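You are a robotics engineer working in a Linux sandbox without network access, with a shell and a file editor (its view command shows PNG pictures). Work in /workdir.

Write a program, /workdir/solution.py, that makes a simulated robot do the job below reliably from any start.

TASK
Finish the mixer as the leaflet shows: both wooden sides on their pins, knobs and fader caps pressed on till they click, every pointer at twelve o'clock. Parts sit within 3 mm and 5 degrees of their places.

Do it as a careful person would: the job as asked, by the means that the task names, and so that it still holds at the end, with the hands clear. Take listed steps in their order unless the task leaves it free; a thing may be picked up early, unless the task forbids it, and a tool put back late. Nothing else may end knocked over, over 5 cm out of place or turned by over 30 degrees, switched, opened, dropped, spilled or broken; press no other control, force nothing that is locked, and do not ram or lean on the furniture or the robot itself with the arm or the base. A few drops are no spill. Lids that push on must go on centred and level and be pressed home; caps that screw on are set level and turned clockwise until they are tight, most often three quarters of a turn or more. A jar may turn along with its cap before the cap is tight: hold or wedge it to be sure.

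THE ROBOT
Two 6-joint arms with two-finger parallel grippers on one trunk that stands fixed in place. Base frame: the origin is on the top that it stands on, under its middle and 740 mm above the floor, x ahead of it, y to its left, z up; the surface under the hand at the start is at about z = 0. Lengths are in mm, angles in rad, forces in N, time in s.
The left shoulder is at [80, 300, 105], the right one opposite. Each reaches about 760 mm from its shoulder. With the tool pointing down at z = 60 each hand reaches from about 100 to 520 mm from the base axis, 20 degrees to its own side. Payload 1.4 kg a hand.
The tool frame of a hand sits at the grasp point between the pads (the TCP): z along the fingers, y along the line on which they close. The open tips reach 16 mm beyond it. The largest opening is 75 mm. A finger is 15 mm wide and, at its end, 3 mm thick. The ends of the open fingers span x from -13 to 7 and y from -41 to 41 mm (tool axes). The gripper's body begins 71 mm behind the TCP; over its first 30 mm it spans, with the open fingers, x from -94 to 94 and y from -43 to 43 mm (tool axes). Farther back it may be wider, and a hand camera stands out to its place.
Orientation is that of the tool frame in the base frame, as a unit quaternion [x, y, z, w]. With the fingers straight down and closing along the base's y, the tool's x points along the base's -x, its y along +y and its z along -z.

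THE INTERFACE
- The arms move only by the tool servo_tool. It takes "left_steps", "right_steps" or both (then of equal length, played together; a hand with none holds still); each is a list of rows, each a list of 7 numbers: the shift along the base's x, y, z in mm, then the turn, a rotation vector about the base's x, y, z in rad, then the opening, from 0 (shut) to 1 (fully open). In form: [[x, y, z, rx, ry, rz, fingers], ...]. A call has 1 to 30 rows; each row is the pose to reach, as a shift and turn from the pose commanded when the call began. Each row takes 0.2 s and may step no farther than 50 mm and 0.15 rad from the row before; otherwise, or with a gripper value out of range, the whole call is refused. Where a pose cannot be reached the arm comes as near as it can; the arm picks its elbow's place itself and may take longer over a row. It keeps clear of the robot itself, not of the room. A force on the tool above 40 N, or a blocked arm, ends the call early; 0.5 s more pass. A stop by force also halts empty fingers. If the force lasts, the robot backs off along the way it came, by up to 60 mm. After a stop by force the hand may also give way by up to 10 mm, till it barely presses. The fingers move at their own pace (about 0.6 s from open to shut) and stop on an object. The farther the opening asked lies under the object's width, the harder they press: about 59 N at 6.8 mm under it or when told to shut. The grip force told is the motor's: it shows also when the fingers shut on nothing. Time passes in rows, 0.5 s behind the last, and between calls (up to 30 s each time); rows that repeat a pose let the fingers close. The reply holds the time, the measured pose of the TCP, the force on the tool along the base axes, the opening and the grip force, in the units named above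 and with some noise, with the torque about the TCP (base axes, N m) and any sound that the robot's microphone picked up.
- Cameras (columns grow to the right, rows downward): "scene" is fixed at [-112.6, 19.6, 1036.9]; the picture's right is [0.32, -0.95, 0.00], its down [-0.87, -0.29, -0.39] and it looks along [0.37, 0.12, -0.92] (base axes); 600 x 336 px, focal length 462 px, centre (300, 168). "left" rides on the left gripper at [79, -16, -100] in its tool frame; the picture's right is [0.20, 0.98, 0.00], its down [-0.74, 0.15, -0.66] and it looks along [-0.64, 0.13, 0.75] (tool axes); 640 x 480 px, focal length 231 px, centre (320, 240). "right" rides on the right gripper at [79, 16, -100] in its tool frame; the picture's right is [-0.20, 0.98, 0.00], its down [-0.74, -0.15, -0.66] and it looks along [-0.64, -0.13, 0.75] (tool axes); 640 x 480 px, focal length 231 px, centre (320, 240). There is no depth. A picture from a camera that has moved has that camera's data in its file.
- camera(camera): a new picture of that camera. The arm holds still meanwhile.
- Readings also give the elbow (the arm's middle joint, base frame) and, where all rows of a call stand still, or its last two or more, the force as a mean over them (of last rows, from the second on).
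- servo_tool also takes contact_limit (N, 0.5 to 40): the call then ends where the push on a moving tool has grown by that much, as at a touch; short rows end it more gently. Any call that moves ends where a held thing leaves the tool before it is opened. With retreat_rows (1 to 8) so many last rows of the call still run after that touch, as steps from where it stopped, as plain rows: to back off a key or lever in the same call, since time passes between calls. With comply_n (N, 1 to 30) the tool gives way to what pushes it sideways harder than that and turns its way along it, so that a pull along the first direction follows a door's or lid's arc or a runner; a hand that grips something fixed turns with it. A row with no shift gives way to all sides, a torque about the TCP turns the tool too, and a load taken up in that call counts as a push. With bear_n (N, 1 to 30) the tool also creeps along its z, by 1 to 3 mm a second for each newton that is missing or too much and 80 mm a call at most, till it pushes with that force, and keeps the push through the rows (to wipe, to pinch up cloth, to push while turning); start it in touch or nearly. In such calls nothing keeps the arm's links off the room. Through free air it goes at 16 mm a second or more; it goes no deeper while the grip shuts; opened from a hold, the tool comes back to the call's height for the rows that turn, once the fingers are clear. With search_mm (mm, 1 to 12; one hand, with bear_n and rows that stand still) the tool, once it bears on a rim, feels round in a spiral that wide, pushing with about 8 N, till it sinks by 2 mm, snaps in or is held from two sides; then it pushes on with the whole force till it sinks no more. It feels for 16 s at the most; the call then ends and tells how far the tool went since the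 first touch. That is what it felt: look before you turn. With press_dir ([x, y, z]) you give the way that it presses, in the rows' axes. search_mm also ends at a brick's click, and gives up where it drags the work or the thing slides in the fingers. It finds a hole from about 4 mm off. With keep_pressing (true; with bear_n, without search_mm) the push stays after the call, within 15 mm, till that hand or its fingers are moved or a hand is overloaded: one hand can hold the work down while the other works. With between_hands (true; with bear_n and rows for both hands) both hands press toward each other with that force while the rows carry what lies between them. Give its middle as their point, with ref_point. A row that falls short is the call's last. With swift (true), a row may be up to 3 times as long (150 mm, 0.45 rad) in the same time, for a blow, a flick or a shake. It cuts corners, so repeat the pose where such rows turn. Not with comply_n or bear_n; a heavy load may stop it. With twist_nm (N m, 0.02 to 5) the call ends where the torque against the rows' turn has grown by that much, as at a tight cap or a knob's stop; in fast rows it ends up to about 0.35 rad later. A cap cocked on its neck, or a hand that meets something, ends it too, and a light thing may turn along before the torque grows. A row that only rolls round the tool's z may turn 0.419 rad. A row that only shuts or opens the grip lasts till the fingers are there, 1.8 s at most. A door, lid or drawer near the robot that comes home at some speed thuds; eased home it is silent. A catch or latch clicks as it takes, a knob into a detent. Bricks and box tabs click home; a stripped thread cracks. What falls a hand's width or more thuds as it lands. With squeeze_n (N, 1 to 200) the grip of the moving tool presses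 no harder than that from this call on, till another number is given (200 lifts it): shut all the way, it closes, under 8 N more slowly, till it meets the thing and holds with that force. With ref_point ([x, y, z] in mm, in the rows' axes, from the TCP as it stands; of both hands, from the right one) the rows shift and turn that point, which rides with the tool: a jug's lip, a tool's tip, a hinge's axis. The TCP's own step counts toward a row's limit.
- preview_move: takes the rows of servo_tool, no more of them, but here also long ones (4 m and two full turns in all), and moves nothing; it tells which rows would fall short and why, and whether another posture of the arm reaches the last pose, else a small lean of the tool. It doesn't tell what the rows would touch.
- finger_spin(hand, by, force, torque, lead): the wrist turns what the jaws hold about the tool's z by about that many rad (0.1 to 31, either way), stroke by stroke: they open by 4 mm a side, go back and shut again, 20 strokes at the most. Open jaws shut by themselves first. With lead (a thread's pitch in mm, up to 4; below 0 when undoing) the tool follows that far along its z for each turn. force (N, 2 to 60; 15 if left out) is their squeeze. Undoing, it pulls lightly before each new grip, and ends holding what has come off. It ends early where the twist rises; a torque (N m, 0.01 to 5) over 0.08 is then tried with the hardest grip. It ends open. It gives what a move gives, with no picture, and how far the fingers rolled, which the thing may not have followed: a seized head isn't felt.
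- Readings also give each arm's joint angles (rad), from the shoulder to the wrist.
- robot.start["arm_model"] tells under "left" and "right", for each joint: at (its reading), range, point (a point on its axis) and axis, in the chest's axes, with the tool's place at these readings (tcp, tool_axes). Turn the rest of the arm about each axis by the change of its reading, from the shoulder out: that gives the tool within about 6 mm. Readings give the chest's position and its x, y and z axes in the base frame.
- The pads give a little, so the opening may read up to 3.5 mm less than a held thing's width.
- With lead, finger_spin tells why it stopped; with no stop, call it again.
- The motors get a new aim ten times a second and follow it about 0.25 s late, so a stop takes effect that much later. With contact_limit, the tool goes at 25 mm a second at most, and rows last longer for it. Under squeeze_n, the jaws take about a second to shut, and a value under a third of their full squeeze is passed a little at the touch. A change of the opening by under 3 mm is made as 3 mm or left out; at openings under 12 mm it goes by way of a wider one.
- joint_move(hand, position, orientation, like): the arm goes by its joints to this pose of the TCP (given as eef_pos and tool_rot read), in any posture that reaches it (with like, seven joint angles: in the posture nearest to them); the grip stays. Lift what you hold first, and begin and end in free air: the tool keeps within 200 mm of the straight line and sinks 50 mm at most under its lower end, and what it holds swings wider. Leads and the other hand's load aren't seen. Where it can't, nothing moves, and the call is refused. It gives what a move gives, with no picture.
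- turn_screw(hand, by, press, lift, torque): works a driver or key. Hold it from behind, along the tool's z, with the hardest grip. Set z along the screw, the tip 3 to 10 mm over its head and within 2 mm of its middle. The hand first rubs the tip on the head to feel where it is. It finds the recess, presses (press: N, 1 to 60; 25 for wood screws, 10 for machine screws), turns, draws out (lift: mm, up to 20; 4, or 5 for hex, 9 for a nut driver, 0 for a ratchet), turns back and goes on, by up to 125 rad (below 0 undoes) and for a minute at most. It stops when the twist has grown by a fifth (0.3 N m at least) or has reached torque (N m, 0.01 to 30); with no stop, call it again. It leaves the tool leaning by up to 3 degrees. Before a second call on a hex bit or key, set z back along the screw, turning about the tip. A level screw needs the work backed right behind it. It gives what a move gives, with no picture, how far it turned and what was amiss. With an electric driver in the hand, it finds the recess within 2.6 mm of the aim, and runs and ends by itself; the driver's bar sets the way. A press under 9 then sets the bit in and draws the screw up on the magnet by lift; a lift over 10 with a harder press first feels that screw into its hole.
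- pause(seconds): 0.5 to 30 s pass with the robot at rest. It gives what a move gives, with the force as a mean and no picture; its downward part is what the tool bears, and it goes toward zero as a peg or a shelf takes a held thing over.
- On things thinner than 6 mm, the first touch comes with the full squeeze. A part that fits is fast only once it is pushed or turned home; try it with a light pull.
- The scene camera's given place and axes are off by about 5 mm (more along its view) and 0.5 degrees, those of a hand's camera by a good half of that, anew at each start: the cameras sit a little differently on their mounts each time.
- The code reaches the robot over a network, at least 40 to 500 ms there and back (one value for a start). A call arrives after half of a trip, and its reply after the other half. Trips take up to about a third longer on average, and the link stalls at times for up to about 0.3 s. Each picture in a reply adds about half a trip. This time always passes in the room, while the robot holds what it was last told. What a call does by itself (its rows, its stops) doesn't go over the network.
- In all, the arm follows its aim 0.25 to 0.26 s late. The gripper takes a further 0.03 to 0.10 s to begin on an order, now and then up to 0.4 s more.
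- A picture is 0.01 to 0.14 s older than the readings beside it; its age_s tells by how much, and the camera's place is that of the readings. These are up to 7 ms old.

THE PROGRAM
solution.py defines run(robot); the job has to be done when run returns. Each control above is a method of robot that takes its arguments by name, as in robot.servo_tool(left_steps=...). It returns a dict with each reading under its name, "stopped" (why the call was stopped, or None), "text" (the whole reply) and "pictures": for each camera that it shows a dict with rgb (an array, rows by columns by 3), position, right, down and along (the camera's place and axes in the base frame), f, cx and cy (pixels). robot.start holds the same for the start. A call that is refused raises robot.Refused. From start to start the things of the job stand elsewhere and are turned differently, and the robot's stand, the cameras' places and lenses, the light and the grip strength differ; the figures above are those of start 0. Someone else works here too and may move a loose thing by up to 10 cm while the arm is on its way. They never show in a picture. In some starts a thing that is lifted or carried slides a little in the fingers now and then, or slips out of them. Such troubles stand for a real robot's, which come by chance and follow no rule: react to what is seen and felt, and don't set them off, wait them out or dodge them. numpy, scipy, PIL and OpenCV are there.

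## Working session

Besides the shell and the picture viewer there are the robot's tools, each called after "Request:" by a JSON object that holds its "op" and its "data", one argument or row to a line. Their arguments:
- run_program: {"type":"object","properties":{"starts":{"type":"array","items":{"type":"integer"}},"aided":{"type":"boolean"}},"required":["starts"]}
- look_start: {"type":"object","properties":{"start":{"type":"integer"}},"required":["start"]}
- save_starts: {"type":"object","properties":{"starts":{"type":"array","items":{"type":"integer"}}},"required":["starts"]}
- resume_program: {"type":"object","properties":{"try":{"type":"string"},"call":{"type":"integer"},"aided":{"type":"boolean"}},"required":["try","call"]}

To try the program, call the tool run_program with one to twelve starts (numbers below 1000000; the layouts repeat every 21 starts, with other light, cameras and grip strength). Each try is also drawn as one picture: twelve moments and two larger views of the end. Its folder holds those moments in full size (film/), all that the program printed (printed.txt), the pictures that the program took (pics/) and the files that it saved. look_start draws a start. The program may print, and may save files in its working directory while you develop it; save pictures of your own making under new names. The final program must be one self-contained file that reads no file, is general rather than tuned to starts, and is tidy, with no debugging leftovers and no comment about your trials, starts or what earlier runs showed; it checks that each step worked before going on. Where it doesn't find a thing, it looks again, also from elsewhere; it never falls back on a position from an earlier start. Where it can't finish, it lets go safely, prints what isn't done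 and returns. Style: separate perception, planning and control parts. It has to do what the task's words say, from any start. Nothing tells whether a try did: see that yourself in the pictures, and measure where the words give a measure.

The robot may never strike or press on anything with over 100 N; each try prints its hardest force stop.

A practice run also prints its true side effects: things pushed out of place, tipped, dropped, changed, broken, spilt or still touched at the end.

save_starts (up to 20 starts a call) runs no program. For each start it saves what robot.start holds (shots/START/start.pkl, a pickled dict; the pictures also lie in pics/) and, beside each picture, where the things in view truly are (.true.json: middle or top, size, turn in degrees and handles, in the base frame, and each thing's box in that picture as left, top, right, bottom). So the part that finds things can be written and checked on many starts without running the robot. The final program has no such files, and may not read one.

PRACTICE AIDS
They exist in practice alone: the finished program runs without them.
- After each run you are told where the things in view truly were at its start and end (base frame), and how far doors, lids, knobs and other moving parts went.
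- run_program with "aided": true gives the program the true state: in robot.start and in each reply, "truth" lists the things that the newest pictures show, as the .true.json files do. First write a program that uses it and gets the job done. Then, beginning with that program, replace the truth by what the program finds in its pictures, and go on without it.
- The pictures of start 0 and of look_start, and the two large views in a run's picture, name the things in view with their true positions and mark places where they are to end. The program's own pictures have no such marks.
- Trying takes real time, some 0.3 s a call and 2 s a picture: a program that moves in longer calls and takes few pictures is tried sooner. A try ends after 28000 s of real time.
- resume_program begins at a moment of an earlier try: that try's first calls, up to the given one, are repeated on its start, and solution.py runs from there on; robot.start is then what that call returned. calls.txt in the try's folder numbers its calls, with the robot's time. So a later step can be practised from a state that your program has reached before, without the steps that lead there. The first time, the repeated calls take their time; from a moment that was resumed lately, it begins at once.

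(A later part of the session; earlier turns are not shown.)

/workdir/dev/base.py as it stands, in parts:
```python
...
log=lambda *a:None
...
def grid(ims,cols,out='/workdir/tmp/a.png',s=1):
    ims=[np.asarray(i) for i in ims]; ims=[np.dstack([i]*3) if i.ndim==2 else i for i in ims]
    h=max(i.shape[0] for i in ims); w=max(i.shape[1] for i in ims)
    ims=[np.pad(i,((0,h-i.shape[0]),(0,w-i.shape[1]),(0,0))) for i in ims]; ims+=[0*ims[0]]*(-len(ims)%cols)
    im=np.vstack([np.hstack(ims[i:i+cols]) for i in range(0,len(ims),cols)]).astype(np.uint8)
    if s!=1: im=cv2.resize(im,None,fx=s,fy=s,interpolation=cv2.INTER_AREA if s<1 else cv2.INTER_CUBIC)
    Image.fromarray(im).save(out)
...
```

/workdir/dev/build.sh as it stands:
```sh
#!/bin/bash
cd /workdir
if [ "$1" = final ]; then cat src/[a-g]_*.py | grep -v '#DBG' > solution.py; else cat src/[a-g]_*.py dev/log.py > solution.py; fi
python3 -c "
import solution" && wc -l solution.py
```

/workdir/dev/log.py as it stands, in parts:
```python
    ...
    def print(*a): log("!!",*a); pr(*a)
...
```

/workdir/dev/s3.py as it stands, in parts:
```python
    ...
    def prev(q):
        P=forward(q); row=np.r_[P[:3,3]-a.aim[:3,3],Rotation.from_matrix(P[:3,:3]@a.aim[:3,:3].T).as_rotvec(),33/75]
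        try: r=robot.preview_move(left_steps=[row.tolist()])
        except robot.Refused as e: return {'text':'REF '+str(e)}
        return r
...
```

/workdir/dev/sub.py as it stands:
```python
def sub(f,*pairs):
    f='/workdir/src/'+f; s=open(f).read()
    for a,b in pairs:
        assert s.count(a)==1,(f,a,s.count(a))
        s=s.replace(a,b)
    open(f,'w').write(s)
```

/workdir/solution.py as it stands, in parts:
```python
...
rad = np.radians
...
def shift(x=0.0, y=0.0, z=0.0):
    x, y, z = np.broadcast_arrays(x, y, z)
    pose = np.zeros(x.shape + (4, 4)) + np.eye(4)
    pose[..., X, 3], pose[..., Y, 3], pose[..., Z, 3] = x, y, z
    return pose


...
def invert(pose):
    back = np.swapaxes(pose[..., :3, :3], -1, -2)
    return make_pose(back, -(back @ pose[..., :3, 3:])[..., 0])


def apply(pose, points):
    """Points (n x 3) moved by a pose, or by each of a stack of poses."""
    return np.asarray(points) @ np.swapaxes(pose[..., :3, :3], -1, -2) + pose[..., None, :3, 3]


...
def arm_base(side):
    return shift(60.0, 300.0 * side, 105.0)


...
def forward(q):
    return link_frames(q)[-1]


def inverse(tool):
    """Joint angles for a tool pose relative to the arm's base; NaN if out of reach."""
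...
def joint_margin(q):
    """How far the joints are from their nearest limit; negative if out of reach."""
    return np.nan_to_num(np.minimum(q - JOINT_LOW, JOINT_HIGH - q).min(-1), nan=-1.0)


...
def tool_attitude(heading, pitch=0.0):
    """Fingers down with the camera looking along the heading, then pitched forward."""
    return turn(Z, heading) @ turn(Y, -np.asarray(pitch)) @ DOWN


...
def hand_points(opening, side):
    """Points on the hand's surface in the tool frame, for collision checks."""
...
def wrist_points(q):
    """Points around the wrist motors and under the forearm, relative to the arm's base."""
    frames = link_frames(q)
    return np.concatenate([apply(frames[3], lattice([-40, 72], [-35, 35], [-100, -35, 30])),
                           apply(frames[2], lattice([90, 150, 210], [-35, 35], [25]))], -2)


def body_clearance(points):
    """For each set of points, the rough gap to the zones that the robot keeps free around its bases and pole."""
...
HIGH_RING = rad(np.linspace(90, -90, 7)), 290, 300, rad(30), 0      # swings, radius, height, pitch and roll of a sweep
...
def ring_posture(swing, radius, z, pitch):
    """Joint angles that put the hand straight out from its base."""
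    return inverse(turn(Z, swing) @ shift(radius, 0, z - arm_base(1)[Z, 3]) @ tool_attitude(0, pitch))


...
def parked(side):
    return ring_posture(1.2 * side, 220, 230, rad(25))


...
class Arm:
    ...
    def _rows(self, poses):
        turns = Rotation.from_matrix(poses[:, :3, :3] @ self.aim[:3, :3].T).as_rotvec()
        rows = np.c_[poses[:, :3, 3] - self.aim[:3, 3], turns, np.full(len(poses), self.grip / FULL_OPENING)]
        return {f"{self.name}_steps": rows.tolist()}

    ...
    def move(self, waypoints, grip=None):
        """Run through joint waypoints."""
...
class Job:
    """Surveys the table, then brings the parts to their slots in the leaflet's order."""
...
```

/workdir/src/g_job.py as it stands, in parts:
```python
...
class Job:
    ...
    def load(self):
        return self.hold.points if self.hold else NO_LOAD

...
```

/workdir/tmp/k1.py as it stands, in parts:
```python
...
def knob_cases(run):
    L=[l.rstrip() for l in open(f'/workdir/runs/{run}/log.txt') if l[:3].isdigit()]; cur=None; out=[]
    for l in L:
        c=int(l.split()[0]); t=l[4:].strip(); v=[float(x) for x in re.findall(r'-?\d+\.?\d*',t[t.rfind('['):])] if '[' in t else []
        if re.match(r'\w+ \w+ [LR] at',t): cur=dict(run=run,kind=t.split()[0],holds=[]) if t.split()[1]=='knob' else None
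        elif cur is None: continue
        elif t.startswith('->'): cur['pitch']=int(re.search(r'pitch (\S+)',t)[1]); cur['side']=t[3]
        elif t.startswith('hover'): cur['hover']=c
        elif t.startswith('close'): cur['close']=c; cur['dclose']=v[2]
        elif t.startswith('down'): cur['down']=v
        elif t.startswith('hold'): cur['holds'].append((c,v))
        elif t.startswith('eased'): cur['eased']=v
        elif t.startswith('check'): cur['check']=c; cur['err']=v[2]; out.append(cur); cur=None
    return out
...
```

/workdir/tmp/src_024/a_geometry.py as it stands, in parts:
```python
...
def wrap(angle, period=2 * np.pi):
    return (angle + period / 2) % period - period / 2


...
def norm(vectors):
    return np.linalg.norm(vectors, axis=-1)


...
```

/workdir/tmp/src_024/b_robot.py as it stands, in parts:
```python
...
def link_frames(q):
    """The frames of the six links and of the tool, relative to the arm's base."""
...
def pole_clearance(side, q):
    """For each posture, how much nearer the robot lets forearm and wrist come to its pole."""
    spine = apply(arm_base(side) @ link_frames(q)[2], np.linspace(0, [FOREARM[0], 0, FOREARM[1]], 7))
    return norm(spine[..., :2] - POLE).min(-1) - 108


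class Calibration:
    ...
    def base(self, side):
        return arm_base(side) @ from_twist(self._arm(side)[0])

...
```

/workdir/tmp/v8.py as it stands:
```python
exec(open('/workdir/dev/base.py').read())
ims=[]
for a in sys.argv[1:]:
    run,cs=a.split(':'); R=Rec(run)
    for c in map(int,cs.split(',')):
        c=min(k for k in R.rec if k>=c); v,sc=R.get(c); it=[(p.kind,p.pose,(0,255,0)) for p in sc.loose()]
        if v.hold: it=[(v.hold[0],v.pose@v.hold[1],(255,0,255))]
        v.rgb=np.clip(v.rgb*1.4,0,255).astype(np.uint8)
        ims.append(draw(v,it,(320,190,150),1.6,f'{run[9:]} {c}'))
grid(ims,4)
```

```bash
cd /workdir; grep -l "lost it" runs/*/log.txt; for f in $(grep -l "lost it" runs/*/log.txt); do echo == $f; grep -B7 -A3 "lost it" $f | grep -v "recognise\|hover\|close\|->" | cut -c1-230; done
```

```text
runs/019_start13/log.txt
runs/023_start43/log.txt
runs/024_start48/log.txt
== runs/019_start13/log.txt
114   engage (1.2, 0) -1.0 [-0.5  0.5]
116   face 147 [-0.1  0.   0.   0.3 -0.2 -0.1]
116   hold [0.8 0.8 0.8] [-0.1  0.   0.   0.1 -0.1 -0.4]
116   lined up [ 0.   0.   0.  -0.4  0.9  0.8]
118   heard None stopped stopped in row 12 (right hand): the held thing left the tool; the commanded pose is now the measured one
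118   text [0.59, 0.21, 1.74, 1.23, 0.01, -0.45] 0.0 right joints allow a turn about the tool's z of: [1.571, -2.618] | stopped in row 12 (right hand): the held thing left the tool; the commanded pose is now the measured one
118 !! walnut side: stopped in row 12 (right hand): the held thing left the tool; the commanded pose is now the measured one
118   lost it [ 278. -124.   90.]
120 walnut side L at [327. 154.] pitch 0 open 34 cost 0.6 slot -114  275.9
== runs/023_start43/log.txt
115   down [ 0.   0.1  0.  -0.4 -0.1 -0.8] h 0.8
116   grip 15.3
117   heard None stopped stopped in row 3 (left hand): the held thing left the tool; the commanded pose is now the measured one
117   text [-0.51, -0.04, 1.74, 1.48, -0.05, 0.48] 0.0 left joints allow a turn about the tool's z of: [2.793, -1.571] | stopped in row 3 (left hand): the held thing left the tool; the commanded pose is now the measured one
117 !! walnut side: stopped in row 3 (left hand): the held thing left the tool; the commanded pose is now the measured one
117   lost it [229. 167. 158.]
118 walnut side R at [ 501. -266.] pitch 12 open 34 cost 19.3 slot 114 RELAY 277.6
== runs/024_start48/log.txt
116   down [ 0.3 -0.5  0.  -1.3  0.  -1.5] h 1.5
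117   grip 15.1
118   heard None stopped stopped in row 3 (right hand): the held thing left the tool; the commanded pose is now the measured one
118   text [-0.18, -0.06, 1.75, 1.47, 0.0, 0.26] 0.0 right joints allow a turn about the tool's z of: [2.443, -1.92] | stopped in row 3 (right hand): the held thing left the tool; the commanded pose is now the measured one
118 !! walnut side: stopped in row 3 (right hand): the held thing left the tool; the commanded pose is now the measured one
118   lost it [ 263. -347.  160.]
119 walnut side R at [191. -57.] pitch 12 open 27 cost 9.6 slot -114  282.3
--
127   down [ 0.1  0.2  0.1 -0.5 -0.7 -2.6] h 2.7
128   grip 15.1
129   heard None stopped stopped in row 4 (right hand): the held thing left the tool; the commanded pose is now the measured one
129   text [0.99, -0.05, 1.71, 1.43, 0.22, 2.01] 0.0 right joints allow a turn about the tool's z of: [4.189, 0.0] | stopped in row 4 (right hand): the held thing left the tool; the commanded pose is now the measured one
129 !! walnut side: stopped in row 4 (right hand): the held thing left the tool; the commanded pose is now the measured one
129   lost it [217. -62. 160.]
130 looking around for walnut side
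139 walnut side R at [ 260. -357.] pitch 0 open 34 cost 0.3 slot -114  324.3
```

```bash
cd /workdir; grep -l "prev.pkl" tmp/*.py dev/*.py; ls dev; python3 - <<'E'
import pickle
d=pickle.load(open('tmp/prev.pkl','rb')); print(type(d),len(d)); print(str(d[0] if isinstance(d,(list,tuple)) else list(d.items())[0])[:500])
E
ls runs/*/*.pkl | grep -v "rec.pkl\|survey" | head; cat tmp/q5.py | head -40; grep -l preview dev/*.py tmp/*.py
```

```text
tmp/q2.py
tmp/q3.py
tmp/q4.py
tmp/q5.py
dev/s2.py
dev/s3.py
ba.py
ba2.py
base.py
brief.py
build.sh
cal1.py
cal2.py
calib.py
cam.py
e2.py
e3.py
e4.py
exp1.py
explore_lib.py
face.py
fit.py
kin0.py
log.py
meas.py
mont.py
ov.py
poses6.py
s1.py
s2.py
s3.py
stats.py
sub.py
t_cal.py
xlib.py
<class 'tuple'> 3
[[-3.23923911e-02 -7.72231014e-01  2.70805308e+00  1.19351691e+00
  -2.09085988e-01 -1.51182672e+00]
 [ 8.85183585e-01 -5.41861731e-01  2.65424030e+00  1.02921408e+00
  -1.73448160e-32 -1.45662079e+00]
 [ 1.00602068e-01 -6.02176282e-01  2.72878519e+00  1.11391593e+00
   1.84903224e-01 -1.07576220e+00]
 ...
 [-1.82690676e+00  6.50314286e-01  1.21148330e+00  1.27979507e+00
   2.46284241e-32 -1.18496301e+00]
 [ 7.98023901e-01 -2.87007864e-01  2.01053274e+00  1.41806778e+00
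  -0.00000000e+00 -1.0968
runs/004_start0/log.pkl
runs/005_start13/log.pkl
runs/006_start13/log.pkl
runs/007_start0/log.pkl
runs/007_start13/log.pkl
runs/008_start13/log.pkl
runs/009_start13/log.pkl
runs/010_start0/out.pkl
runs/010_start13/out.pkl
runs/011_start0/out.pkl
exec(open('/workdir/dev/base.py').read())
R=Rec('017_start13'); v,sc=R.get(max(k for k in R.rec if k<143)); pl=Planner(sc); pl.sides=[1,-1]
k=STEPS[1]; mv=pl.next_move(sc.candidates(k),sc.open_slots(k),1); print(mv.side,mv.part.pose[:3,3],mv.cost)
def bc(side,q,op=35): 
    P=apply(arm_base(side),np.concatenate([apply(forward(q),hand_points(op,side)),wrist_points(q)],-2)); return body_clearance(P)
T=mv.part.pose@mv.grasp; q=sc.calibration.joints(1,T); h=pl.above(1,T,105,35); print(q,bc(1,q),forward(q)[:3,3]+[60,300,105],h,bc(1,h),forward(h)[:3,3]+[60,300,105])
qs=np.array([-1.511,.464,1.126,1.438,1.513-np.pi/2,-.066]); print(bc(1,qs)); print([ (f[:3,3]+[60,300,105]).round() for f in link_frames(qs)])
r=pl.route(1,parked(1),h,35); print(r, bc(1,np.linspace(parked(1),h,12)))
print(pl.pick_costs(1,mv.part).min(),pl.pick_costs(-1,mv.part).min())
for run in ('015_start0','015_start1'):
    out,_=pickle.load(open(f'runs/{run}/prev.pkl','rb'))
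    for q,t in out:
        F=link_frames(q); w=F[3][:3,3]+[60,300,105]
        if w[1]<60 and abs(bc(1,q,40))<25 and w[1]>-130: print(round(float(bc(1,q,40))),w.round(),(F[-1][:3,3]+[60,300,105]).round(),t[:110].replace('\n',' '))
dev/e4.py
dev/log.py
dev/s2.py
dev/s3.py
```

```bash
cd /workdir; cat dev/e4.py; cat tmp/q2.py; cat tmp/q4.py; python3 - <<'E'
import pickle,collections,re
for run in ('015_start0','015_start1'):
    out,_=pickle.load(open(f'runs/{run}/prev.pkl','rb')); print(len(out))
    for k,v in collections.Counter(re.sub(r'[-\d.]+','#',t)[:260] for q,t in out).most_common(6): print(v,repr(k))
E
```

```text
def run(robot):
    x=X(robot); h='left'; rng=np.random.default_rng(1)
    def Q(): return ik(h,x.pose(h)[0],fk(h,x.q(h))[1])
    def qs(L,**kw): return x.poses(h,[fk(h,q) for q in L],quiet=True,**kw)
    try:
        x.joint(h,np.array([300,250,110.]),tool(20,0)); q0=ik(h,*x.cmd[h])
        for k in range(4): qs([q0]); print('still',((Q()-q0)*1000).round(1))
        d=np.array([6,13,-11,8,9,8])*.001
        for name,amps,rep in (('d1',np.linspace(2,.6,12),1),('d2',np.linspace(1.7,.6,10),2),('d3',np.linspace(1.5,.7,8),3),('d4',np.linspace(1.7,.1,14),2)):
            for k in range(4):
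                qt=q0+rng.normal(size=6)*.006; t=x.last['clock']
                qs([qt]+[qt+(-1)**i*a*d for i,a in enumerate(amps) for _ in range(rep)]+[qt])
                print(name,((Q()-qt)*1000).round(1),(x.pose(h)[0]-fk(h,qt)[0]).round(2),round(x.last['clock']-t,1))
        d=abs(d)
        for k in range(6):
            qt=q0+rng.normal(size=6)*.01
            for it in range(3):
                e=qt-Q(); s=np.sign(e)*(abs(e)>.0007)
                qs([qt+s*d*.5,qt+s*d*.8,qt+s*d,qt+s*d]); print('db',it,((Q()-qt)*1000).round(1),(x.pose(h)[0]-fk(h,qt)[0]).round(2))
        for k in range(4):
            qt=q0+rng.normal(size=6)*.01; pt=fk(h,qt)[0]; x.line(h,*fk(h,qt),quiet=True)
            for it in range(5):
                e=pt-x.pose(h)[0]; x.rel(h,e,quiet=True); print('int',it,(x.pose(h)[0]-pt).round(2))
        p,R=fk(h,q0)
        for dx in (20,-20,-19):
            r=x.call('joint_move',hand=h,position=list(p+[dx,0,0]),orientation=list(Rot.from_matrix(R).as_quat())); print(r['clock'],x.pose(h)[0]-p-[dx,0,0])
        print(r['text'][:200])
        r=x.call('preview_move',left_steps=[[900,0,0,0,0,0,1]]); print(r)
    finally: x.save()
exec(open('/workdir/dev/base.py').read())
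import collections,re
D=[]
for s in (0,1): o,qr=pickle.load(open(f'/workdir/runs/015_start{s}/prev.pkl','rb')); D+=o
kind=lambda t: 'ok' if t.startswith('every') else (re.search(r'row 1: ([^;]*)',t).group(1) if 'row 1:' in t else t[:40])+(' |END' if 'no clear posture' in t else ' |path')
print(collections.Counter(kind(t) for q,t in D))
Q=np.array([q for q,t in D]); K=np.array([kind(t) for q,t in D])
T=arm_base(1)@forward(Q); H=apply(T,hand_points(40,1)); W=apply(arm_base(1),wrist_points(Q))
P=np.concatenate([H,W],1)
d=norm(P[...,:2]-[60,300]).min(1); d2=norm(P[...,:2]-[60,-300]).min(1); d3=norm(P[...,:2]-[-20,0]).min(1)
for lo in range(0,140,10):
    m=(d>=lo)&(d<lo+10)&(d2>150)&(d3>100); print(lo,dict(collections.Counter(K[m])))
print()
for lo in range(0,200,20):
    m=(d2>=lo)&(d2<lo+20)&(d>100); print(lo,dict(collections.Counter(K[m])))
print()
for lo in range(0,200,20):
    m=(d3>=lo)&(d3<lo+20)&(d>100)&(d2>150); print(lo,dict(collections.Counter(K[m])))
ok=np.array([not k.endswith('END') for k in K]); bad=K=="the arm would meet the robot's body |END"
ims=[]
for z0,z1 in ((0,40),(40,80),(80,120),(120,170),(170,230),(230,330)):
    im=np.full((450,300,3),255,np.uint8)
    for m,col in ((bad,(255,160,160)),(ok,(0,0,160))):
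        p=P[m].reshape(-1,3); p=p[(p[:,2]>z0)&(p[:,2]<=z1)]
        u=((p[:,0]+200)/2).astype(int); v=((520-p[:,1])/2).astype(int); k=(u>=0)&(u<300)&(v>=0)&(v<450); im[v[k],u[k]]=col
    for c in ((60,300),(60,-300),(-20,0)): cv2.circle(im,(int((c[0]+200)/2),int((520-c[1])/2)),25,(0,200,0),1)
    cv2.putText(im,f'{z0}-{z1}',(5,15),0,.5,(0,0,0)); ims.append(im)
Image.fromarray(np.vstack([np.hstack(ims[:3]),np.hstack(ims[3:])])).resize((1350,1350)).save('tmp/a.png')
def boxd(p,c,h): return norm(np.maximum(abs(p-c)-h,0))
def body(P,t):
    out=[]
    for s in (1,-1):
        p=P-[60,300*s,0]
        out.append(boxd(p,[0,0,0],[36,100,t[0]]).min(1)-t[1])
        out.append(np.hypot(np.maximum(norm(p[...,:2])-t[2],0),np.maximum(p[...,2]-t[3],0)).min(1)-t[4])
    out.append(norm(P[...,:2]-[t[5],0]).min(1)-t[6])
    return np.min(out,0)
def loss(t):
    m=body(P,t); return (np.clip(m[bad]+3,0,20)).sum()*4+np.clip(-m[ok],0,30).sum()
from scipy.optimize import minimize
r=minimize(loss,[20,25,40,130,30,-20,45],method='Nelder-Mead',options=dict(maxfev=400)); t=r.x; m=body(P,t)
print('FIT',t,r.fun,(m[bad]>0).sum(),np.sort(m[bad])[-10:],(m[ok]<0).sum(),ok.sum(),np.sort(m[ok])[:10])
for t in ([20,25,40,130,30,-20,50],[20,30,40,140,35,-20,55]):
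    m=body(P,t); print('FIT',t,(m[bad]>0).sum(),np.sort(m[bad])[-10:],(m[ok]<0).sum(),ok.sum())
    for q in ([0.66,-1.02,2.47,1.02,-0.61,-0.62],[1.19,-0.95,2.46,1.,-0.64,-0.68],[-0.62,-1.21,2.4,1.09,-0.13,-0.11],[-1.64,0.69,0.77,1.26,0.79,1.01],[0.19,-0.85,2.22,1.19,-0.69,-0.76]):
        q=np.array([q]); print('FIT',body(np.concatenate([apply(arm_base(1)@forward(q),hand_points(40,1)),apply(arm_base(1),wrist_points(q))],1),t))
exec(open('/workdir/dev/base.py').read())
from scipy.optimize import minimize
Q,ok,bad=pickle.load(open('tmp/prev.pkl','rb')); H=hand_points(33,1)
P=apply(arm_base(1),np.concatenate([apply(forward(Q),H),wrist_points(Q)],1)); g=body_clearance(P); k=(ok|bad)&(g<25)&(g>-35); P,ok,bad=P[k].astype(np.float32),ok[k],bad[k]
grp=np.r_[np.where(H[:,0]>60,2,np.where(H[:,2]<-120,3,np.where(H[:,2]<-70.5,1,np.where(H[:,2]>-15,5,0)))),np.full(P.shape[1]-len(H),4)]
loc=np.stack([abs(P[...,0]-60),abs(abs(P[...,1])-300),P[...,2]],-1); pole=norm(P[...,:2]-[-15,0]).min(1)-45; rr=norm(loc[...,:2])
def model(t,groups):
    a=np.sqrt(np.maximum(loc[...,0]-t[5],0)**2+np.maximum(loc[...,1]-t[0],0)**2+np.maximum(loc[...,2]-t[1],0)**2)-t[2]
    b=np.hypot(rr,np.maximum(loc[...,2]-t[3],0))-t[4]
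    d=np.minimum(a,b)
    if groups: d=d-np.r_[0,t[6:11]][grp]
    return np.minimum(d.min(1),pole)
def loss(t,groups):
    m=model(t,groups); return np.log1p(np.exp(np.clip(m[bad],-20,8)/1.5)).sum()+np.log1p(np.exp(np.clip(-m[ok],-20,8)/1.5)).sum()
for groups in (0,1):
    t=np.r_[70,25,55,110,62,5,0,0,0,0,0.][:11 if groups else 6]
    for sc in (10,4):
        t=minimize(loss,t,(groups,),method='Nelder-Mead',options=dict(maxfev=500,initial_simplex=t+sc*np.eye(len(t)+1,len(t),-1))).x
    m=model(t,groups); print(t.round(1),round(loss(t,groups)),[(lo,int(((m>=lo)&(m<lo+2)&ok).sum()),int(((m>=lo)&(m<lo+2)&bad).sum())) for lo in range(-12,12,2)])
500
295 'every row is in reach'
80 "left hand would fall short: row # (row #: the arm would meet the robot's body; short by # mm and # rad; no clear posture reaches the last pose from here)"
77 "left hand would fall short: row # (row #: the arm would meet the robot's body; short by # mm and # rad; no clear posture reaches the last pose from here; it does with the tool turned by [#, #, #] rad about the base axes)"
18 "left hand would fall short: row # (row #: the arm would meet the robot's body; short by # mm and # rad; another posture of the arm reaches the last pose)"
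12 'left hand would fall short: row # (row #: joint # at its end (# is at the shoulder); short by # mm and # rad; another posture of the arm reaches the last pose)'
10 'left hand would fall short: row # (row #: joint # at its end (# is at the shoulder); short by # mm and # rad; no clear posture reaches the last pose from here)'
500
296 'every row is in reach'
86 "left hand would fall short: row # (row #: the arm would meet the robot's body; short by # mm and # rad; no clear posture reaches the last pose from here)"
70 "left hand would fall short: row # (row #: the arm would meet the robot's body; short by # mm and # rad; no clear posture reaches the last pose from here; it does with the tool turned by [#, #, #] rad about the base axes)"
16 'left hand would fall short: row # (row #: joint # at its end (# is at the shoulder); short by # mm and # rad; another posture of the arm reaches the last pose)'
14 "left hand would fall short: row # (row #: the arm would meet the robot's body; short by # mm and # rad; another posture of the arm reaches the last pose)"
9 'left hand would fall short: row # (row #: joint # at its end (# is at the shoulder); short by # mm and # rad; no clear posture reaches the last pose from here)'
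```

```bash
cd /workdir; cat > dev/exp2.py <<'E'

def run(robot):
    job = Job(robot); arm = job.arms[1]; rng = np.random.default_rng(0); out = []
    for a in job.arms.values():
        a.move([ring_posture(a.q[0], *HIGH_RING[1:4]), parked(a.side)], grip=0)
    home = ring_posture(0.0, 300, 200, 0.1); arm.move([home])
    while len(out) < 1600:
        r, a = rng.uniform(55, 165), rng.uniform(-2.0, 2.0); base = 300 if rng.random() < 0.85 else -300
        if base < 0: a = rng.uniform(0, 1.7)
        tool = shift(60 + r * np.cos(a), base + r * np.sin(a), rng.choice([12, 12, 12, 40, 55, 80, 120])) @ tool_attitude(rng.uniform(-np.pi, np.pi), rad(rng.uniform(-50, 55)))
        q = inverse(invert(arm_base(1)) @ tool)
        if joint_margin(q) < 0.03: continue
        op = rng.choice([25, 35, 42])
        g = body_clearance(apply(arm_base(1), np.concatenate([apply(forward(q), hand_points(op, 1)), wrist_points(q)], -2)))
        if not -30 < g < 16: continue
        via = ring_posture(q[0], 290, 220, 0.1) if base > 0 else ring_posture(q[0] + 0.5, 400, 220, 0.3); via[5] = q[5]
        path = np.vstack([np.linspace(home, via, 4)[1:], np.linspace(via, q, 6)[1:]])
        arm.grip = op
        try: t = robot.preview_move(**arm._rows(forward(path)))["text"]
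        except robot.Refused as e: t = "refused " + str(e)
        out.append((q, op, t))
    pickle.dump(out, open("prev.pkl", "wb"))
E
cat src/[a-g]_*.py dev/log.py dev/exp2.py > solution.py; python3 -c "import solution"
```

```text
(no output)
```

Request:
{"op": "run_program", "data": {
  "starts": [0],
  "aided": true
}}

```text
start 0: the program crashed; ended at 7 s after 2 calls; force stops 0; side effects: none; picture: runs/027_start0/film.png
truly, at the start (base frame, mm): mixer middle [351.0, 87.0, 31.0], turned -89.0 degrees; walnut side panel middle [294.0, 243.0, 27.0], turned -90.0 degrees; walnut side panel middle [197.0, -29.0, 27.0], turned -175.0 degrees; red mixer knob middle [276.0, 321.0, 9.0], turned 143.0 degrees; red mixer knob middle [265.0, -239.0, 9.0], turned 38.0 degrees; red mixer knob middle [419.0, 375.0, 9.0], turned 169.0 degrees; red mixer knob middle [124.0, -181.0, 9.0], turned 9.0 degrees; blue mixer knob middle [339.0, 361.0, 9.0], turned -157.0 degrees; blue mixer knob middle [462.0, -94.0, 9.0], turned -134.0 degrees; blue mixer knob middle [332.0, -238.0, 9.0], turned 19.0 degrees; blue mixer knob middle [371.0, 314.0, 9.0], turned 164.0 degrees; yellow mixer knob middle [276.0, -102.0, 9.0], turned -39.0 degrees; white fader cap middle [185.0, 433.0, 7.0], turned 145.0 degrees; white fader cap middle [392.0, -222.0, 7.0], turned 157.0 degrees; white fader cap middle [167.0, 240.0, 7.0], turned -101.0 degrees; white fader cap middle [403.0, -101.0, 7.0], turned 80.0 degrees
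truly, at the end (base frame, mm): mixer middle [351.0, 87.0, 31.0], turned -89.0 degrees; walnut side panel middle [294.0, 243.0, 27.0], turned -90.0 degrees; walnut side panel middle [197.0, -29.0, 27.0], turned -175.0 degrees; red mixer knob middle [276.0, 321.0, 9.0], turned 143.0 degrees; red mixer knob middle [265.0, -239.0, 9.0], turned 38.0 degrees; red mixer knob middle [419.0, 375.0, 9.0], turned 169.0 degrees; red mixer knob middle [124.0, -181.0, 9.0], turned 9.0 degrees; blue mixer knob middle [339.0, 361.0, 9.0], turned -157.0 degrees; blue mixer knob middle [462.0, -94.0, 9.0], turned -134.0 degrees; blue mixer knob middle [332.0, -238.0, 9.0], turned 19.0 degrees; blue mixer knob middle [371.0, 314.0, 9.0], turned 164.0 degrees; yellow mixer knob middle [276.0, -102.0, 9.0], turned -39.0 degrees; white fader cap middle [392.0, -222.0, 7.0], turned 157.0 degrees; white fader cap middle [167.0, 240.0, 7.0], turned -101.0 degrees; white fader cap middle [403.0, -101.0, 7.0], turned 80.0 degrees; green fader cap middle [468.0, 273.0, 7.0], turned -122.0 degrees
Traceback (most recent call last):
  File "solution.py", line 1872, in run
    home = ring_posture(0.0, 300, 200, 0.1); arm.move([home])
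                                             ~~~~~~~~^^^^^^^^
  File "solution.py", line 1375, in move
    poses = self._poses(np.atleast_2d(waypoints))
  File "solution.py", line 1349, in _poses
    raise Fault("a pose is out of reach")
<run_path>.Fault: a pose is out of reach
```

```bash
cd /workdir; sed -i 's/ring_posture(0.0, 300, 200, 0.1)/ring_posture(0.0, 290, 230, 0.45)/; s/ring_posture(q\[0\], 290, 220, 0.1)/ring_posture(q[0], 290, 200, 0.35)/; s/400, 220, 0.3)/400, 220, 0.5)/' dev/exp2.py
cat src/[a-g]_*.py dev/log.py dev/exp2.py > solution.py; python3 -c "
from solution import *
print(joint_margin(ring_posture(0.0, 290, 230, 0.45)),joint_margin(ring_posture(0.0, 290, 200, 0.35)),joint_margin(ring_posture(0.0, 400, 220, 0.5)))"
```

```text
0.25662286721255323 0.265377208625714 0.3318808039330903
```

Request:
{"op": "run_program", "data": {
  "starts": [0],
  "aided": true
}}

```text
start 0: the program ran to its end; ended at 104 s after 1603 calls; force stops 0; side effects: none; picture: runs/028_start0/film.png
truly, at the start (base frame, mm): mixer middle [351.0, 87.0, 31.0], turned -89.0 degrees; walnut side panel middle [294.0, 243.0, 27.0], turned -90.0 degrees; walnut side panel middle [197.0, -29.0, 27.0], turned -175.0 degrees; red mixer knob middle [276.0, 321.0, 9.0], turned 143.0 degrees; red mixer knob middle [265.0, -239.0, 9.0], turned 38.0 degrees; red mixer knob middle [419.0, 375.0, 9.0], turned 169.0 degrees; red mixer knob middle [124.0, -181.0, 9.0], turned 9.0 degrees; blue mixer knob middle [339.0, 361.0, 9.0], turned -157.0 degrees; blue mixer knob middle [462.0, -94.0, 9.0], turned -134.0 degrees; blue mixer knob middle [332.0, -238.0, 9.0], turned 19.0 degrees; blue mixer knob middle [371.0, 314.0, 9.0], turned 164.0 degrees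; yellow mixer knob middle [276.0, -102.0, 9.0], turned -39.0 degrees; white fader cap middle [185.0, 433.0, 7.0], turned 145.0 degrees; white fader cap middle [392.0, -222.0, 7.0], turned 157.0 degrees; white fader cap middle [167.0, 240.0, 7.0], turned -101.0 degrees; white fader cap middle [403.0, -101.0, 7.0], turned 80.0 degrees
truly, at the end (base frame, mm): mixer middle [351.0, 87.0, 31.0], turned -89.0 degrees; walnut side panel middle [294.0, 243.0, 27.0], turned -90.0 degrees; walnut side panel middle [197.0, -29.0, 27.0], turned -175.0 degrees; red mixer knob middle [276.0, 321.0, 9.0], turned 143.0 degrees; red mixer knob middle [265.0, -239.0, 9.0], turned 38.0 degrees; red mixer knob middle [419.0, 375.0, 9.0], turned 169.0 degrees; red mixer knob middle [124.0, -181.0, 9.0], turned 9.0 degrees; blue mixer knob middle [339.0, 361.0, 9.0], turned -157.0 degrees; blue mixer knob middle [462.0, -94.0, 9.0], turned -134.0 degrees; blue mixer knob middle [332.0, -238.0, 9.0], turned 19.0 degrees; blue mixer knob middle [371.0, 314.0, 9.0], turned 164.0 degrees; yellow mixer knob middle [276.0, -102.0, 9.0], turned -39.0 degrees; white fader cap middle [392.0, -222.0, 7.0], turned 157.0 degrees; white fader cap middle [167.0, 240.0, 7.0], turned -101.0 degrees; white fader cap middle [403.0, -101.0, 7.0], turned 80.0 degrees; green fader cap middle [468.0, 273.0, 7.0], turned -122.0 degrees
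```

```bash
cd /workdir; dev/build.sh; cat > tmp/q6.py <<'E'
exec(open('/workdir/dev/base.py').read())
import collections,re
D=pickle.load(open('runs/028_start0/prev.pkl','rb'))
for k,v in collections.Counter(re.sub(r'-?\d+\.?\d*','#',t)[:150] for q,o,t in D).most_common(8): print(v,repr(k))
def rows(t):
    m=re.search(r'fall short: rows? ([\d, and-]+)',t); return m.group(1).strip() if m else ''
print(collections.Counter(rows(t) for q,o,t in D).most_common(12))
print([t for q,o,t in D if 'other arm' in t][:1])
Q=np.array([d[0] for d in D]); op=np.array([d[1] for d in D]); ok=np.array([d[2].startswith('every') for d in D])
body=np.array(["robot's body" in d[2] and '8' in rows(d[2]) for d in D])
g=np.array([body_clearance(apply(arm_base(1),np.concatenate([apply(forward(q),hand_points(o,1)),wrist_points(q)],-2))) for q,o in zip(Q,op)])
own=(arm_base(1)@forward(Q))[:,1,3]>0
for lo in range(-30,16,4):
    m=(g>=lo)&(g<lo+4); print(lo,'own',(m&ok&own).sum(),(m&body&own).sum(),(m&own&~ok&~body).sum(),'other',(m&ok&~own).sum(),(m&body&~own).sum(),(m&~own&~ok&~body).sum())
pickle.dump((Q,op,ok,body,own),open('tmp/prev2.pkl','wb'))
E
python3 tmp/q6.py
```

```text
1866 solution.py
719 'every row is in reach'
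624 "left hand would fall short: row # (row #: the arm would meet the robot's body; short by # mm and # rad; no clear posture reaches the last pose from he"
43 "left hand would fall short: row #, #, #, #, #, # (row #: the arm would meet the robot's body; short by # mm and # rad; no clear posture reaches the la"
35 "left hand would fall short: row #, #, #, #, #, # (row #: the arm would meet the robot's body; short by # mm and # rad; another posture of the arm reac"
33 'left hand would fall short: row #, #, #, #, #, # (row #: joint # at its end (# is at the shoulder); short by # mm and # rad; another posture of the ar'
29 'left hand would fall short: row #, #, #, #, #, # (row #: joint # at its end (# is at the shoulder); short by # mm and # rad; no clear posture reaches '
22 "left hand would fall short: row #, # (row #: the arm would meet the robot's body; short by # mm and # rad; no clear posture reaches the last pose from"
19 'left hand would fall short: row # (row #: the arm would meet the other arm; short by # mm and # rad; no clear posture reaches the last pose from here;'
[('', 719), ('8', 649), ('3, 4, 5, 6, 7, 8', 140), ('7, 8', 31), ('6, 7, 8', 14), ('4, 5, 6, 7, 8', 8), ('3, 4', 5), ('3, 8', 5), ('5, 6, 7, 8', 5), ('3, 4, 5', 4), ('3', 4), ('3, 4, 5, 8', 3)]
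['left hand would fall short: row 8 (row 8: the arm would meet the other arm; short by 27.0 mm and 0.07 rad; no clear posture reaches the last pose from here; it does with the tool turned by [-0.209, 0.017, 0.14] rad about the base axes)']
-30 own 0 125 8 other 1 2 8
-26 own 8 137 7 other 1 1 5
-22 own 15 118 10 other 0 7 5
-18 own 33 114 10 other 0 0 4
-14 own 58 97 11 other 2 3 1
-10 own 62 58 6 other 6 1 3
-6 own 87 37 11 other 7 0 5
-2 own 90 27 6 other 7 1 2
2 own 81 13 6 other 8 0 1
6 own 89 6 10 other 4 0 1
10 own 103 3 8 other 8 0 1
14 own 44 2 0 other 5 0 0
```

```bash
cd /workdir; cat > tmp/q7.py <<'E'
exec(open('/workdir/dev/base.py').read())
from scipy.optimize import minimize
Q,op,ok,bad,own=pickle.load(open('tmp/prev2.pkl','rb')); Q0,ok0,bad0=pickle.load(open('tmp/prev.pkl','rb'))
Q=np.r_[Q,Q0]; ok=np.r_[ok,ok0]; bad=np.r_[bad,bad0]; op=np.r_[op,np.full(len(Q0),40)]
T=arm_base(1)@forward(Q); k=(ok|bad)&(T[:,1,3]>130)&(pole_clearance(1,Q)>20); Q,ok,op,T=Q[k],ok[k],op[k],T[k]; print(len(Q),ok.sum())
F=[arm_base(1)@f for f in link_frames(Q)]; frames={'t':F[6],'w':F[3],'v':F[4]}
init=[('t',0,0,5,12),('t',-10,0,-25,25),('t',-20,20,-55,25),('t',-20,-20,-55,25),('t',-10,20,-90,28),('t',-10,-20,-90,28),('t',-70,20,-90,28),('t',-70,-20,-90,28),('t',-44,0,-130,35),('t',80,-16,-110,25),('t',40,-8,-120,20),('w',40,0,-74,35),('w',0,0,0,35)]
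def boxd(p,h): 
    return norm(np.maximum(abs(p)-h,0))
def gaps(t):
    S=t[:-6].reshape(-1,4); b=t[-6:]
    C=np.stack([frames[f[0]][:,:3,:3]@s[:3]+frames[f[0]][:,:3,3] for f,s in zip(init,S)],1)-[60,300,0]
    foot=boxd(C,[b[0],b[1],b[2]])-b[3]; col=np.hypot(norm(C[...,:2]),np.maximum(C[...,2]-b[4],0))-b[5]
    return np.minimum(foot,col)-S[:,3], foot<col
t0=np.r_[np.array([i[1:] for i in init],float).ravel(),7,77,20,37,130,52]
def loss(t,tau):
    g=gaps(t)[0]; m=-tau*np.log(np.exp(-np.clip(g,-40,60)/tau).sum(1))
    return np.logaddexp(0,np.where(ok,-m,m)/tau).clip(0,12).sum()+((t-t0)**2).sum()/600
t=t0
for tau in (4,2,1):
    t=minimize(loss,t,(tau,),method='L-BFGS-B',options=dict(maxiter=70,maxfun=10**6)).x; g,f=gaps(t); m=g.min(1)
    print(tau,'errors',((m>0)!=ok).sum(),[(lo,int(((m>=lo)&(m<lo+2)&ok).sum()),int(((m>=lo)&(m<lo+2)&~ok).sum())) for lo in range(-8,10,2)])
near=abs(m)<8; j=g.argmin(1)
for i,s in enumerate(t[:-6].reshape(-1,4)): print(init[i][0],s.round(),(near&(j==i)&f[:,i]).sum(),(near&(j==i)&~f[:,i]).sum())
print(t[-6:].round()); pickle.dump(t,open('tmp/fitb.pkl','wb'))
E
time python3 tmp/q7.py
```

```text
2708 1316
4 errors 249 [(-8, 12, 114), (-6, 21, 86), (-4, 24, 81), (-2, 38, 98), (0, 52, 48), (2, 81, 35), (4, 80, 19), (6, 76, 11), (8, 100, 5)]
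2 errors 254 [(-8, 8, 105), (-6, 17, 156), (-4, 35, 129), (-2, 49, 79), (0, 69, 48), (2, 85, 33), (4, 92, 16), (6, 84, 8), (8, 95, 8)]
1 errors 303 [(-8, 7, 86), (-6, 8, 93), (-4, 26, 162), (-2, 84, 206), (0, 201, 122), (2, 101, 34), (4, 89, 5), (6, 118, 7), (8, 89, 1)]
t [  5. -14.   3.  17.] 296 34
t [-30.  -5. -48.  21.] 149 1
t [  1.  18. -46.  17.] 238 71
t [-67.  -6. -57.  28.] 52 4
t [ -7.  46. -88.  11.] 4 115
t [  8. -28. -73.  17.] 35 58
t [-86.  21. -88.  28.] 9 20
t [ -53.  -32. -101.   26.] 4 53
t [ -44.   -1. -130.   33.] 0 0
t [ 93. -23. -92.  15.] 17 159
t [  46.   -3. -128.   15.] 0 30
w [ 40.   0. -74.  35.] 0 0
w [ 0.  0.  0. 35.] 0 0
[ 50. 131.  74. -17. 113.  55.]
real	1m4.915s
user	1m23.971s
sys	0m1.869s
```

```bash
cd /workdir; cat > tmp/q8.py <<'E'
exec(open('/workdir/dev/base.py').read())
Q,op,ok,bad,own=pickle.load(open('tmp/prev2.pkl','rb'))
T=arm_base(1)@forward(Q); k=(ok|bad)&own; Q,ok,op,T=Q[k],ok[k],op[k],T[k]
ims=[]
for name,pt in (('tcp',[0,0,0]),('cam',[85,-16,-105]),('back',[-80,0,-85]),('palm',[0,0,-85])):
  for z0,z1 in ((0,70),(70,120),(120,300)) if name!='tcp' else ((0,20),(20,60),(60,200)):
    im=np.full((330,330,3),255,np.uint8); p=apply(T,[pt])[:,0]
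    for (x,y,z),o in zip(p,ok):
        if z0<z<=z1: cv2.circle(im,(int(x-60+165),int(165-(y-300))),2,(0,0,200) if o else (255,140,140),-1)
    cv2.circle(im,(165,165),50,(0,200,0),1); cv2.putText(im,f'{name} {z0}-{z1}',(5,15),0,.5,(0,0,0)); ims.append(im)
grid([ims[i*3+j] for j in range(3) for i in range(4)],4)
E
python3 tmp/q8.py; python3 -c "
from PIL import Image
a=Image.open('/workdir/tmp/a.png'); b=Image.open('/workdir/runs/028_start0/film.png'); print(b.size)"; ls runs/028_start0/film
```

```text
(1280, 1000)
00_0s.png
01_12s.png
02_22s.png
03_32s.png
04_42s.png
05_52s.png
06_57s.png
07_67s.png
08_77s.png
09_87s.png
10_97s.png
11_104s.png
```

View /workdir/tmp/a.png

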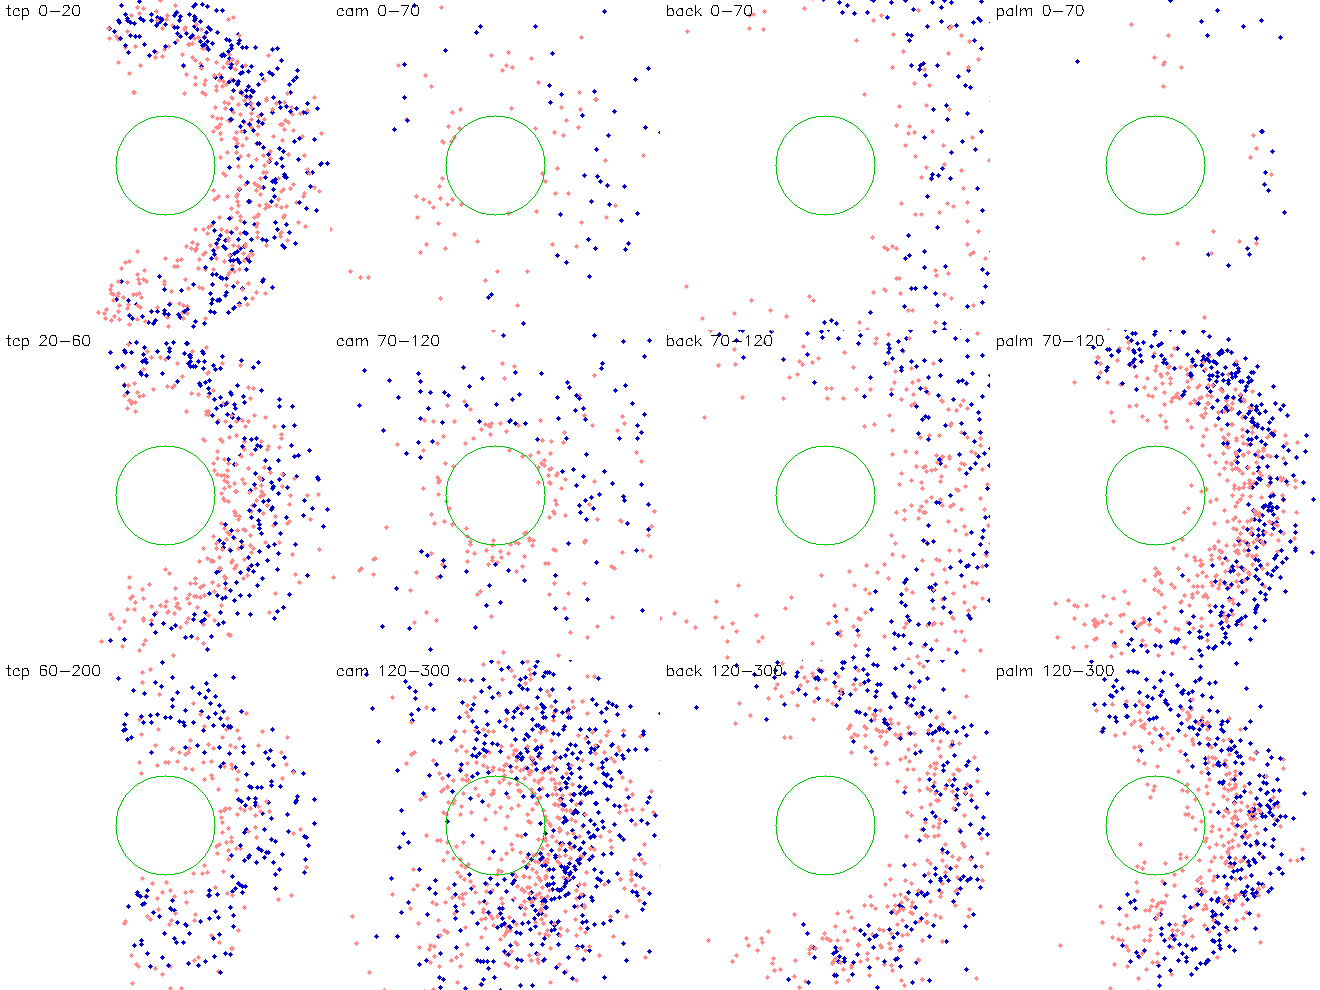

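```bash
cd /workdir; cat > tmp/q9.py <<'E'
exec(open('/workdir/dev/base.py').read())
Q,op,ok,bad,own=pickle.load(open('tmp/prev2.pkl','rb'))
T=arm_base(1)@forward(Q); k=(ok|bad)&own&(T[:,2,3]<45); Q,ok,op,T=Q[k],ok[k],op[k],T[k]
p=T[:,:2,3]-[60,300]; r=norm(p); head=np.arctan2(-T[:,0,1],T[:,1,1]); pitch=np.degrees(np.arcsin(-T[:,2,0])); rel=np.degrees(wrap(head-np.arctan2(p[:,1],p[:,0])))
g=np.array([body_clearance(apply(arm_base(1),np.concatenate([apply(forward(q),hand_points(o,1)),wrist_points(q)],-2))) for q,o in zip(Q,op)])
for i in np.argsort(r+1000*~ok)[:22]: print(p[i].round(),round(T[i,2,3]),'r',round(r[i]),'pitch',round(pitch[i]),'rel',round(rel[i]),'g',round(g[i]),op[i])
for lo in range(-50,50,12):
    m=(pitch>=lo)&(pitch<lo+12)&(r<120); print(lo,m.sum(),ok[m].mean().round(2))
E
python3 tmp/q9.py; grep -n "green" runs/024_start54/log.txt | cut -c1-150 | head -20; grep -A22 "^54[0-9].*->" runs/024_start54/log.txt | cut -c1-200 | grep -v recogn
```

```text
[65. -2.] 12 r 65 pitch -29 rel 49 g -18 35
[ 61. -29.] 40 r 67 pitch -38 rel 70 g -19 42
[ 54. -45.] 40 r 71 pitch -17 rel 38 g -8 35
[63. 35.] 40 r 72 pitch -29 rel 60 g -6 25
[74.  7.] 12 r 74 pitch -31 rel 46 g -11 42
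[72. 19.] 12 r 74 pitch -12 rel 39 g -10 25
[ 66. -36.] 40 r 75 pitch -17 rel 36 g -4 35
[ 48. -58.] 12 r 75 pitch -26 rel 68 g -13 25
[ 58. -52.] 40 r 78 pitch -19 rel 39 g -3 42
[ 74. -24.] 12 r 78 pitch -17 rel 56 g 0 25
[65. 46.] 12 r 80 pitch -28 rel 27 g -11 35
[67. 45.] 12 r 81 pitch -4 rel 39 g -7 25
[ 50. -66.] 12 r 82 pitch -45 rel -13 g -19 35
[ 65. -53.] 12 r 84 pitch -42 rel 32 g 4 25
[ 83. -17.] 12 r 85 pitch -47 rel 100 g -9 25
[76. 38.] 12 r 85 pitch -39 rel 35 g 1 42
[85.  5.] 40 r 85 pitch -28 rel 15 g 1 35
[ 65. -55.] 40 r 85 pitch -50 rel -46 g -10 42
[86. -2.] 12 r 86 pitch -48 rel -45 g 5 25
[ 85. -16.] 40 r 86 pitch -22 rel 24 g -4 25
[80. 33.] 12 r 87 pitch -38 rel 76 g -17 42
[67. 55.] 12 r 87 pitch -29 rel 43 g -14 42
-50 65 0.52
-38 77 0.49
-26 71 0.48
-14 63 0.27
-2 67 0.22
10 48 0.12
22 24 0.12
34 14 0.07
46 0 nan
351:496 green cap R at [423.  49.] pitch 24 open 25 cost 9.4 slot 80  1138.7
354:500 !! green cap: it is not where it was seen
355:500 green cap R at [424.  41.] pitch 12 open 42 cost 9.5 slot 80  1152.8
361:507 !! green cap: it is not where it was seen
362:508 looking around for green cap
365:542 green cap R at [426.  41.] pitch -12 open 25 cost 14.3 slot 80  1250.8
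368:548 green cap L at [422.  43.] pitch 34 open 42 cost 15.3 slot 80  1270.6
387:570 !! green cap: stopped in row 9 (left hand): the arm was blocked (hand on something outside); the commanded pose is now the measured one
389:576 green cap R at [ 180. -120.] pitch 0 open 42 cost 1.6 slot 80  1339.1
395:585 !! green cap: it is not where it was seen
396:586 green cap R at [ 180. -124.] pitch -12 open 42 cost 10.1 slot 80  1363.8
402:592 !! green cap: it is not where it was seen
403:593 green cap R at [ 178. -123.] pitch 12 open 25 cost 10.0 slot 80  1376.8
409:600 !! green cap: it is not where it was seen
410:601 green cap L at [ 179. -124.] pitch 0 open 32 cost 13.3 slot 80 RELAY 1394.0
419:617 green cap R at [ 160. -140.] pitch 0 open 42 cost 1.6 slot 80  1434.6/workdir/tmp/q9.py:8: RuntimeWarning: Mean of empty slice.
  m=(pitch>=lo)&(pitch<lo+12)&(r<120); print(lo,m.sum(),ok[m].mean().round(2))
numpy/_core/_methods.py:144: RuntimeWarning: invalid value encountered in scalar divide
  ret = ret.dtype.type(ret / rcount)
```

```bash
cd /workdir; sed -n 368,388p runs/024_start54/log.txt | cut -c1-170 | grep -v recogn; grep -h -- "-> " runs/02[1-4]*/log.txt | grep -v RELAY | sed 's/.*pitch \([-0-9]*\).*/\1/' | sort -n | uniq -c | tr '\n' ' '; python3 tmp/v8.py 024_start54:557,560,562,565
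```

```text
548 green cap L at [422.  43.] pitch 34 open 42 cost 15.3 slot 80  1270.6
553   hover [ 0.   0.   1.7  1.8 -0.4  0. ]
553   -> L at [422.  41.] pitch 34 open 42 cost 14.6 slot 80 
557   close 1 [ 0.   0.  -2.5 -0.2 -0.2  0. ]
558   down [-0.7 -0.3  0.5 -1.8  2.4 -1.5] h 2.3
559   grip 23.4
561   hold [0.7] [ 0.   0.   0.6 -3.6 -1.6  0. ]
564   face 50 [ 0.1 -0.1  0.1  2.  -1.1  0. ]
564   hold [0.6 0.6 0.2] [ 0.   0.   0.   0.   0.  -0.1]
564   lined up [-0.3  0.1  0.4  1.3  1.4 -1.1]
565   engage [0. 0.] -7.1 [0. 0.] [ 1.3 -1.7]
566   press 14 False [ 0.4  0.7 -0.1  3.2 -2.3  1.6] [0.5, -1.2, 14.3]
567   eased [ 0.  -0.3  0.1 -1.3 -1.3 -0.5]
568   press 20 False [ 0.7  1.3 -0.2  6.9 -3.9  4.2] [0.1, -2.3, 19.1]
569   eased [ 0.  -0.3  0.  -1.  -0.3 -0.8]
570   heard None stopped stopped in row 9 (left hand): the arm was blocked (hand on something outside); the commanded pose is now the measured one
570   text [-1.11, 0.8, 0.97, 0.71, -0.28, -0.4] 23.4 left joints allow a turn about the tool's z of: [1.571, -2.443] | stops so far: 1 | stopped in row 9 (left hand): th
570 !! green cap: stopped in row 9 (left hand): the arm was blocked (hand on something outside); the commanded pose is now the measured one
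574   put down [ 180. -120.] 2.9
      5 -24      18 -12     208 0      36 12       3 24       1 34 
```

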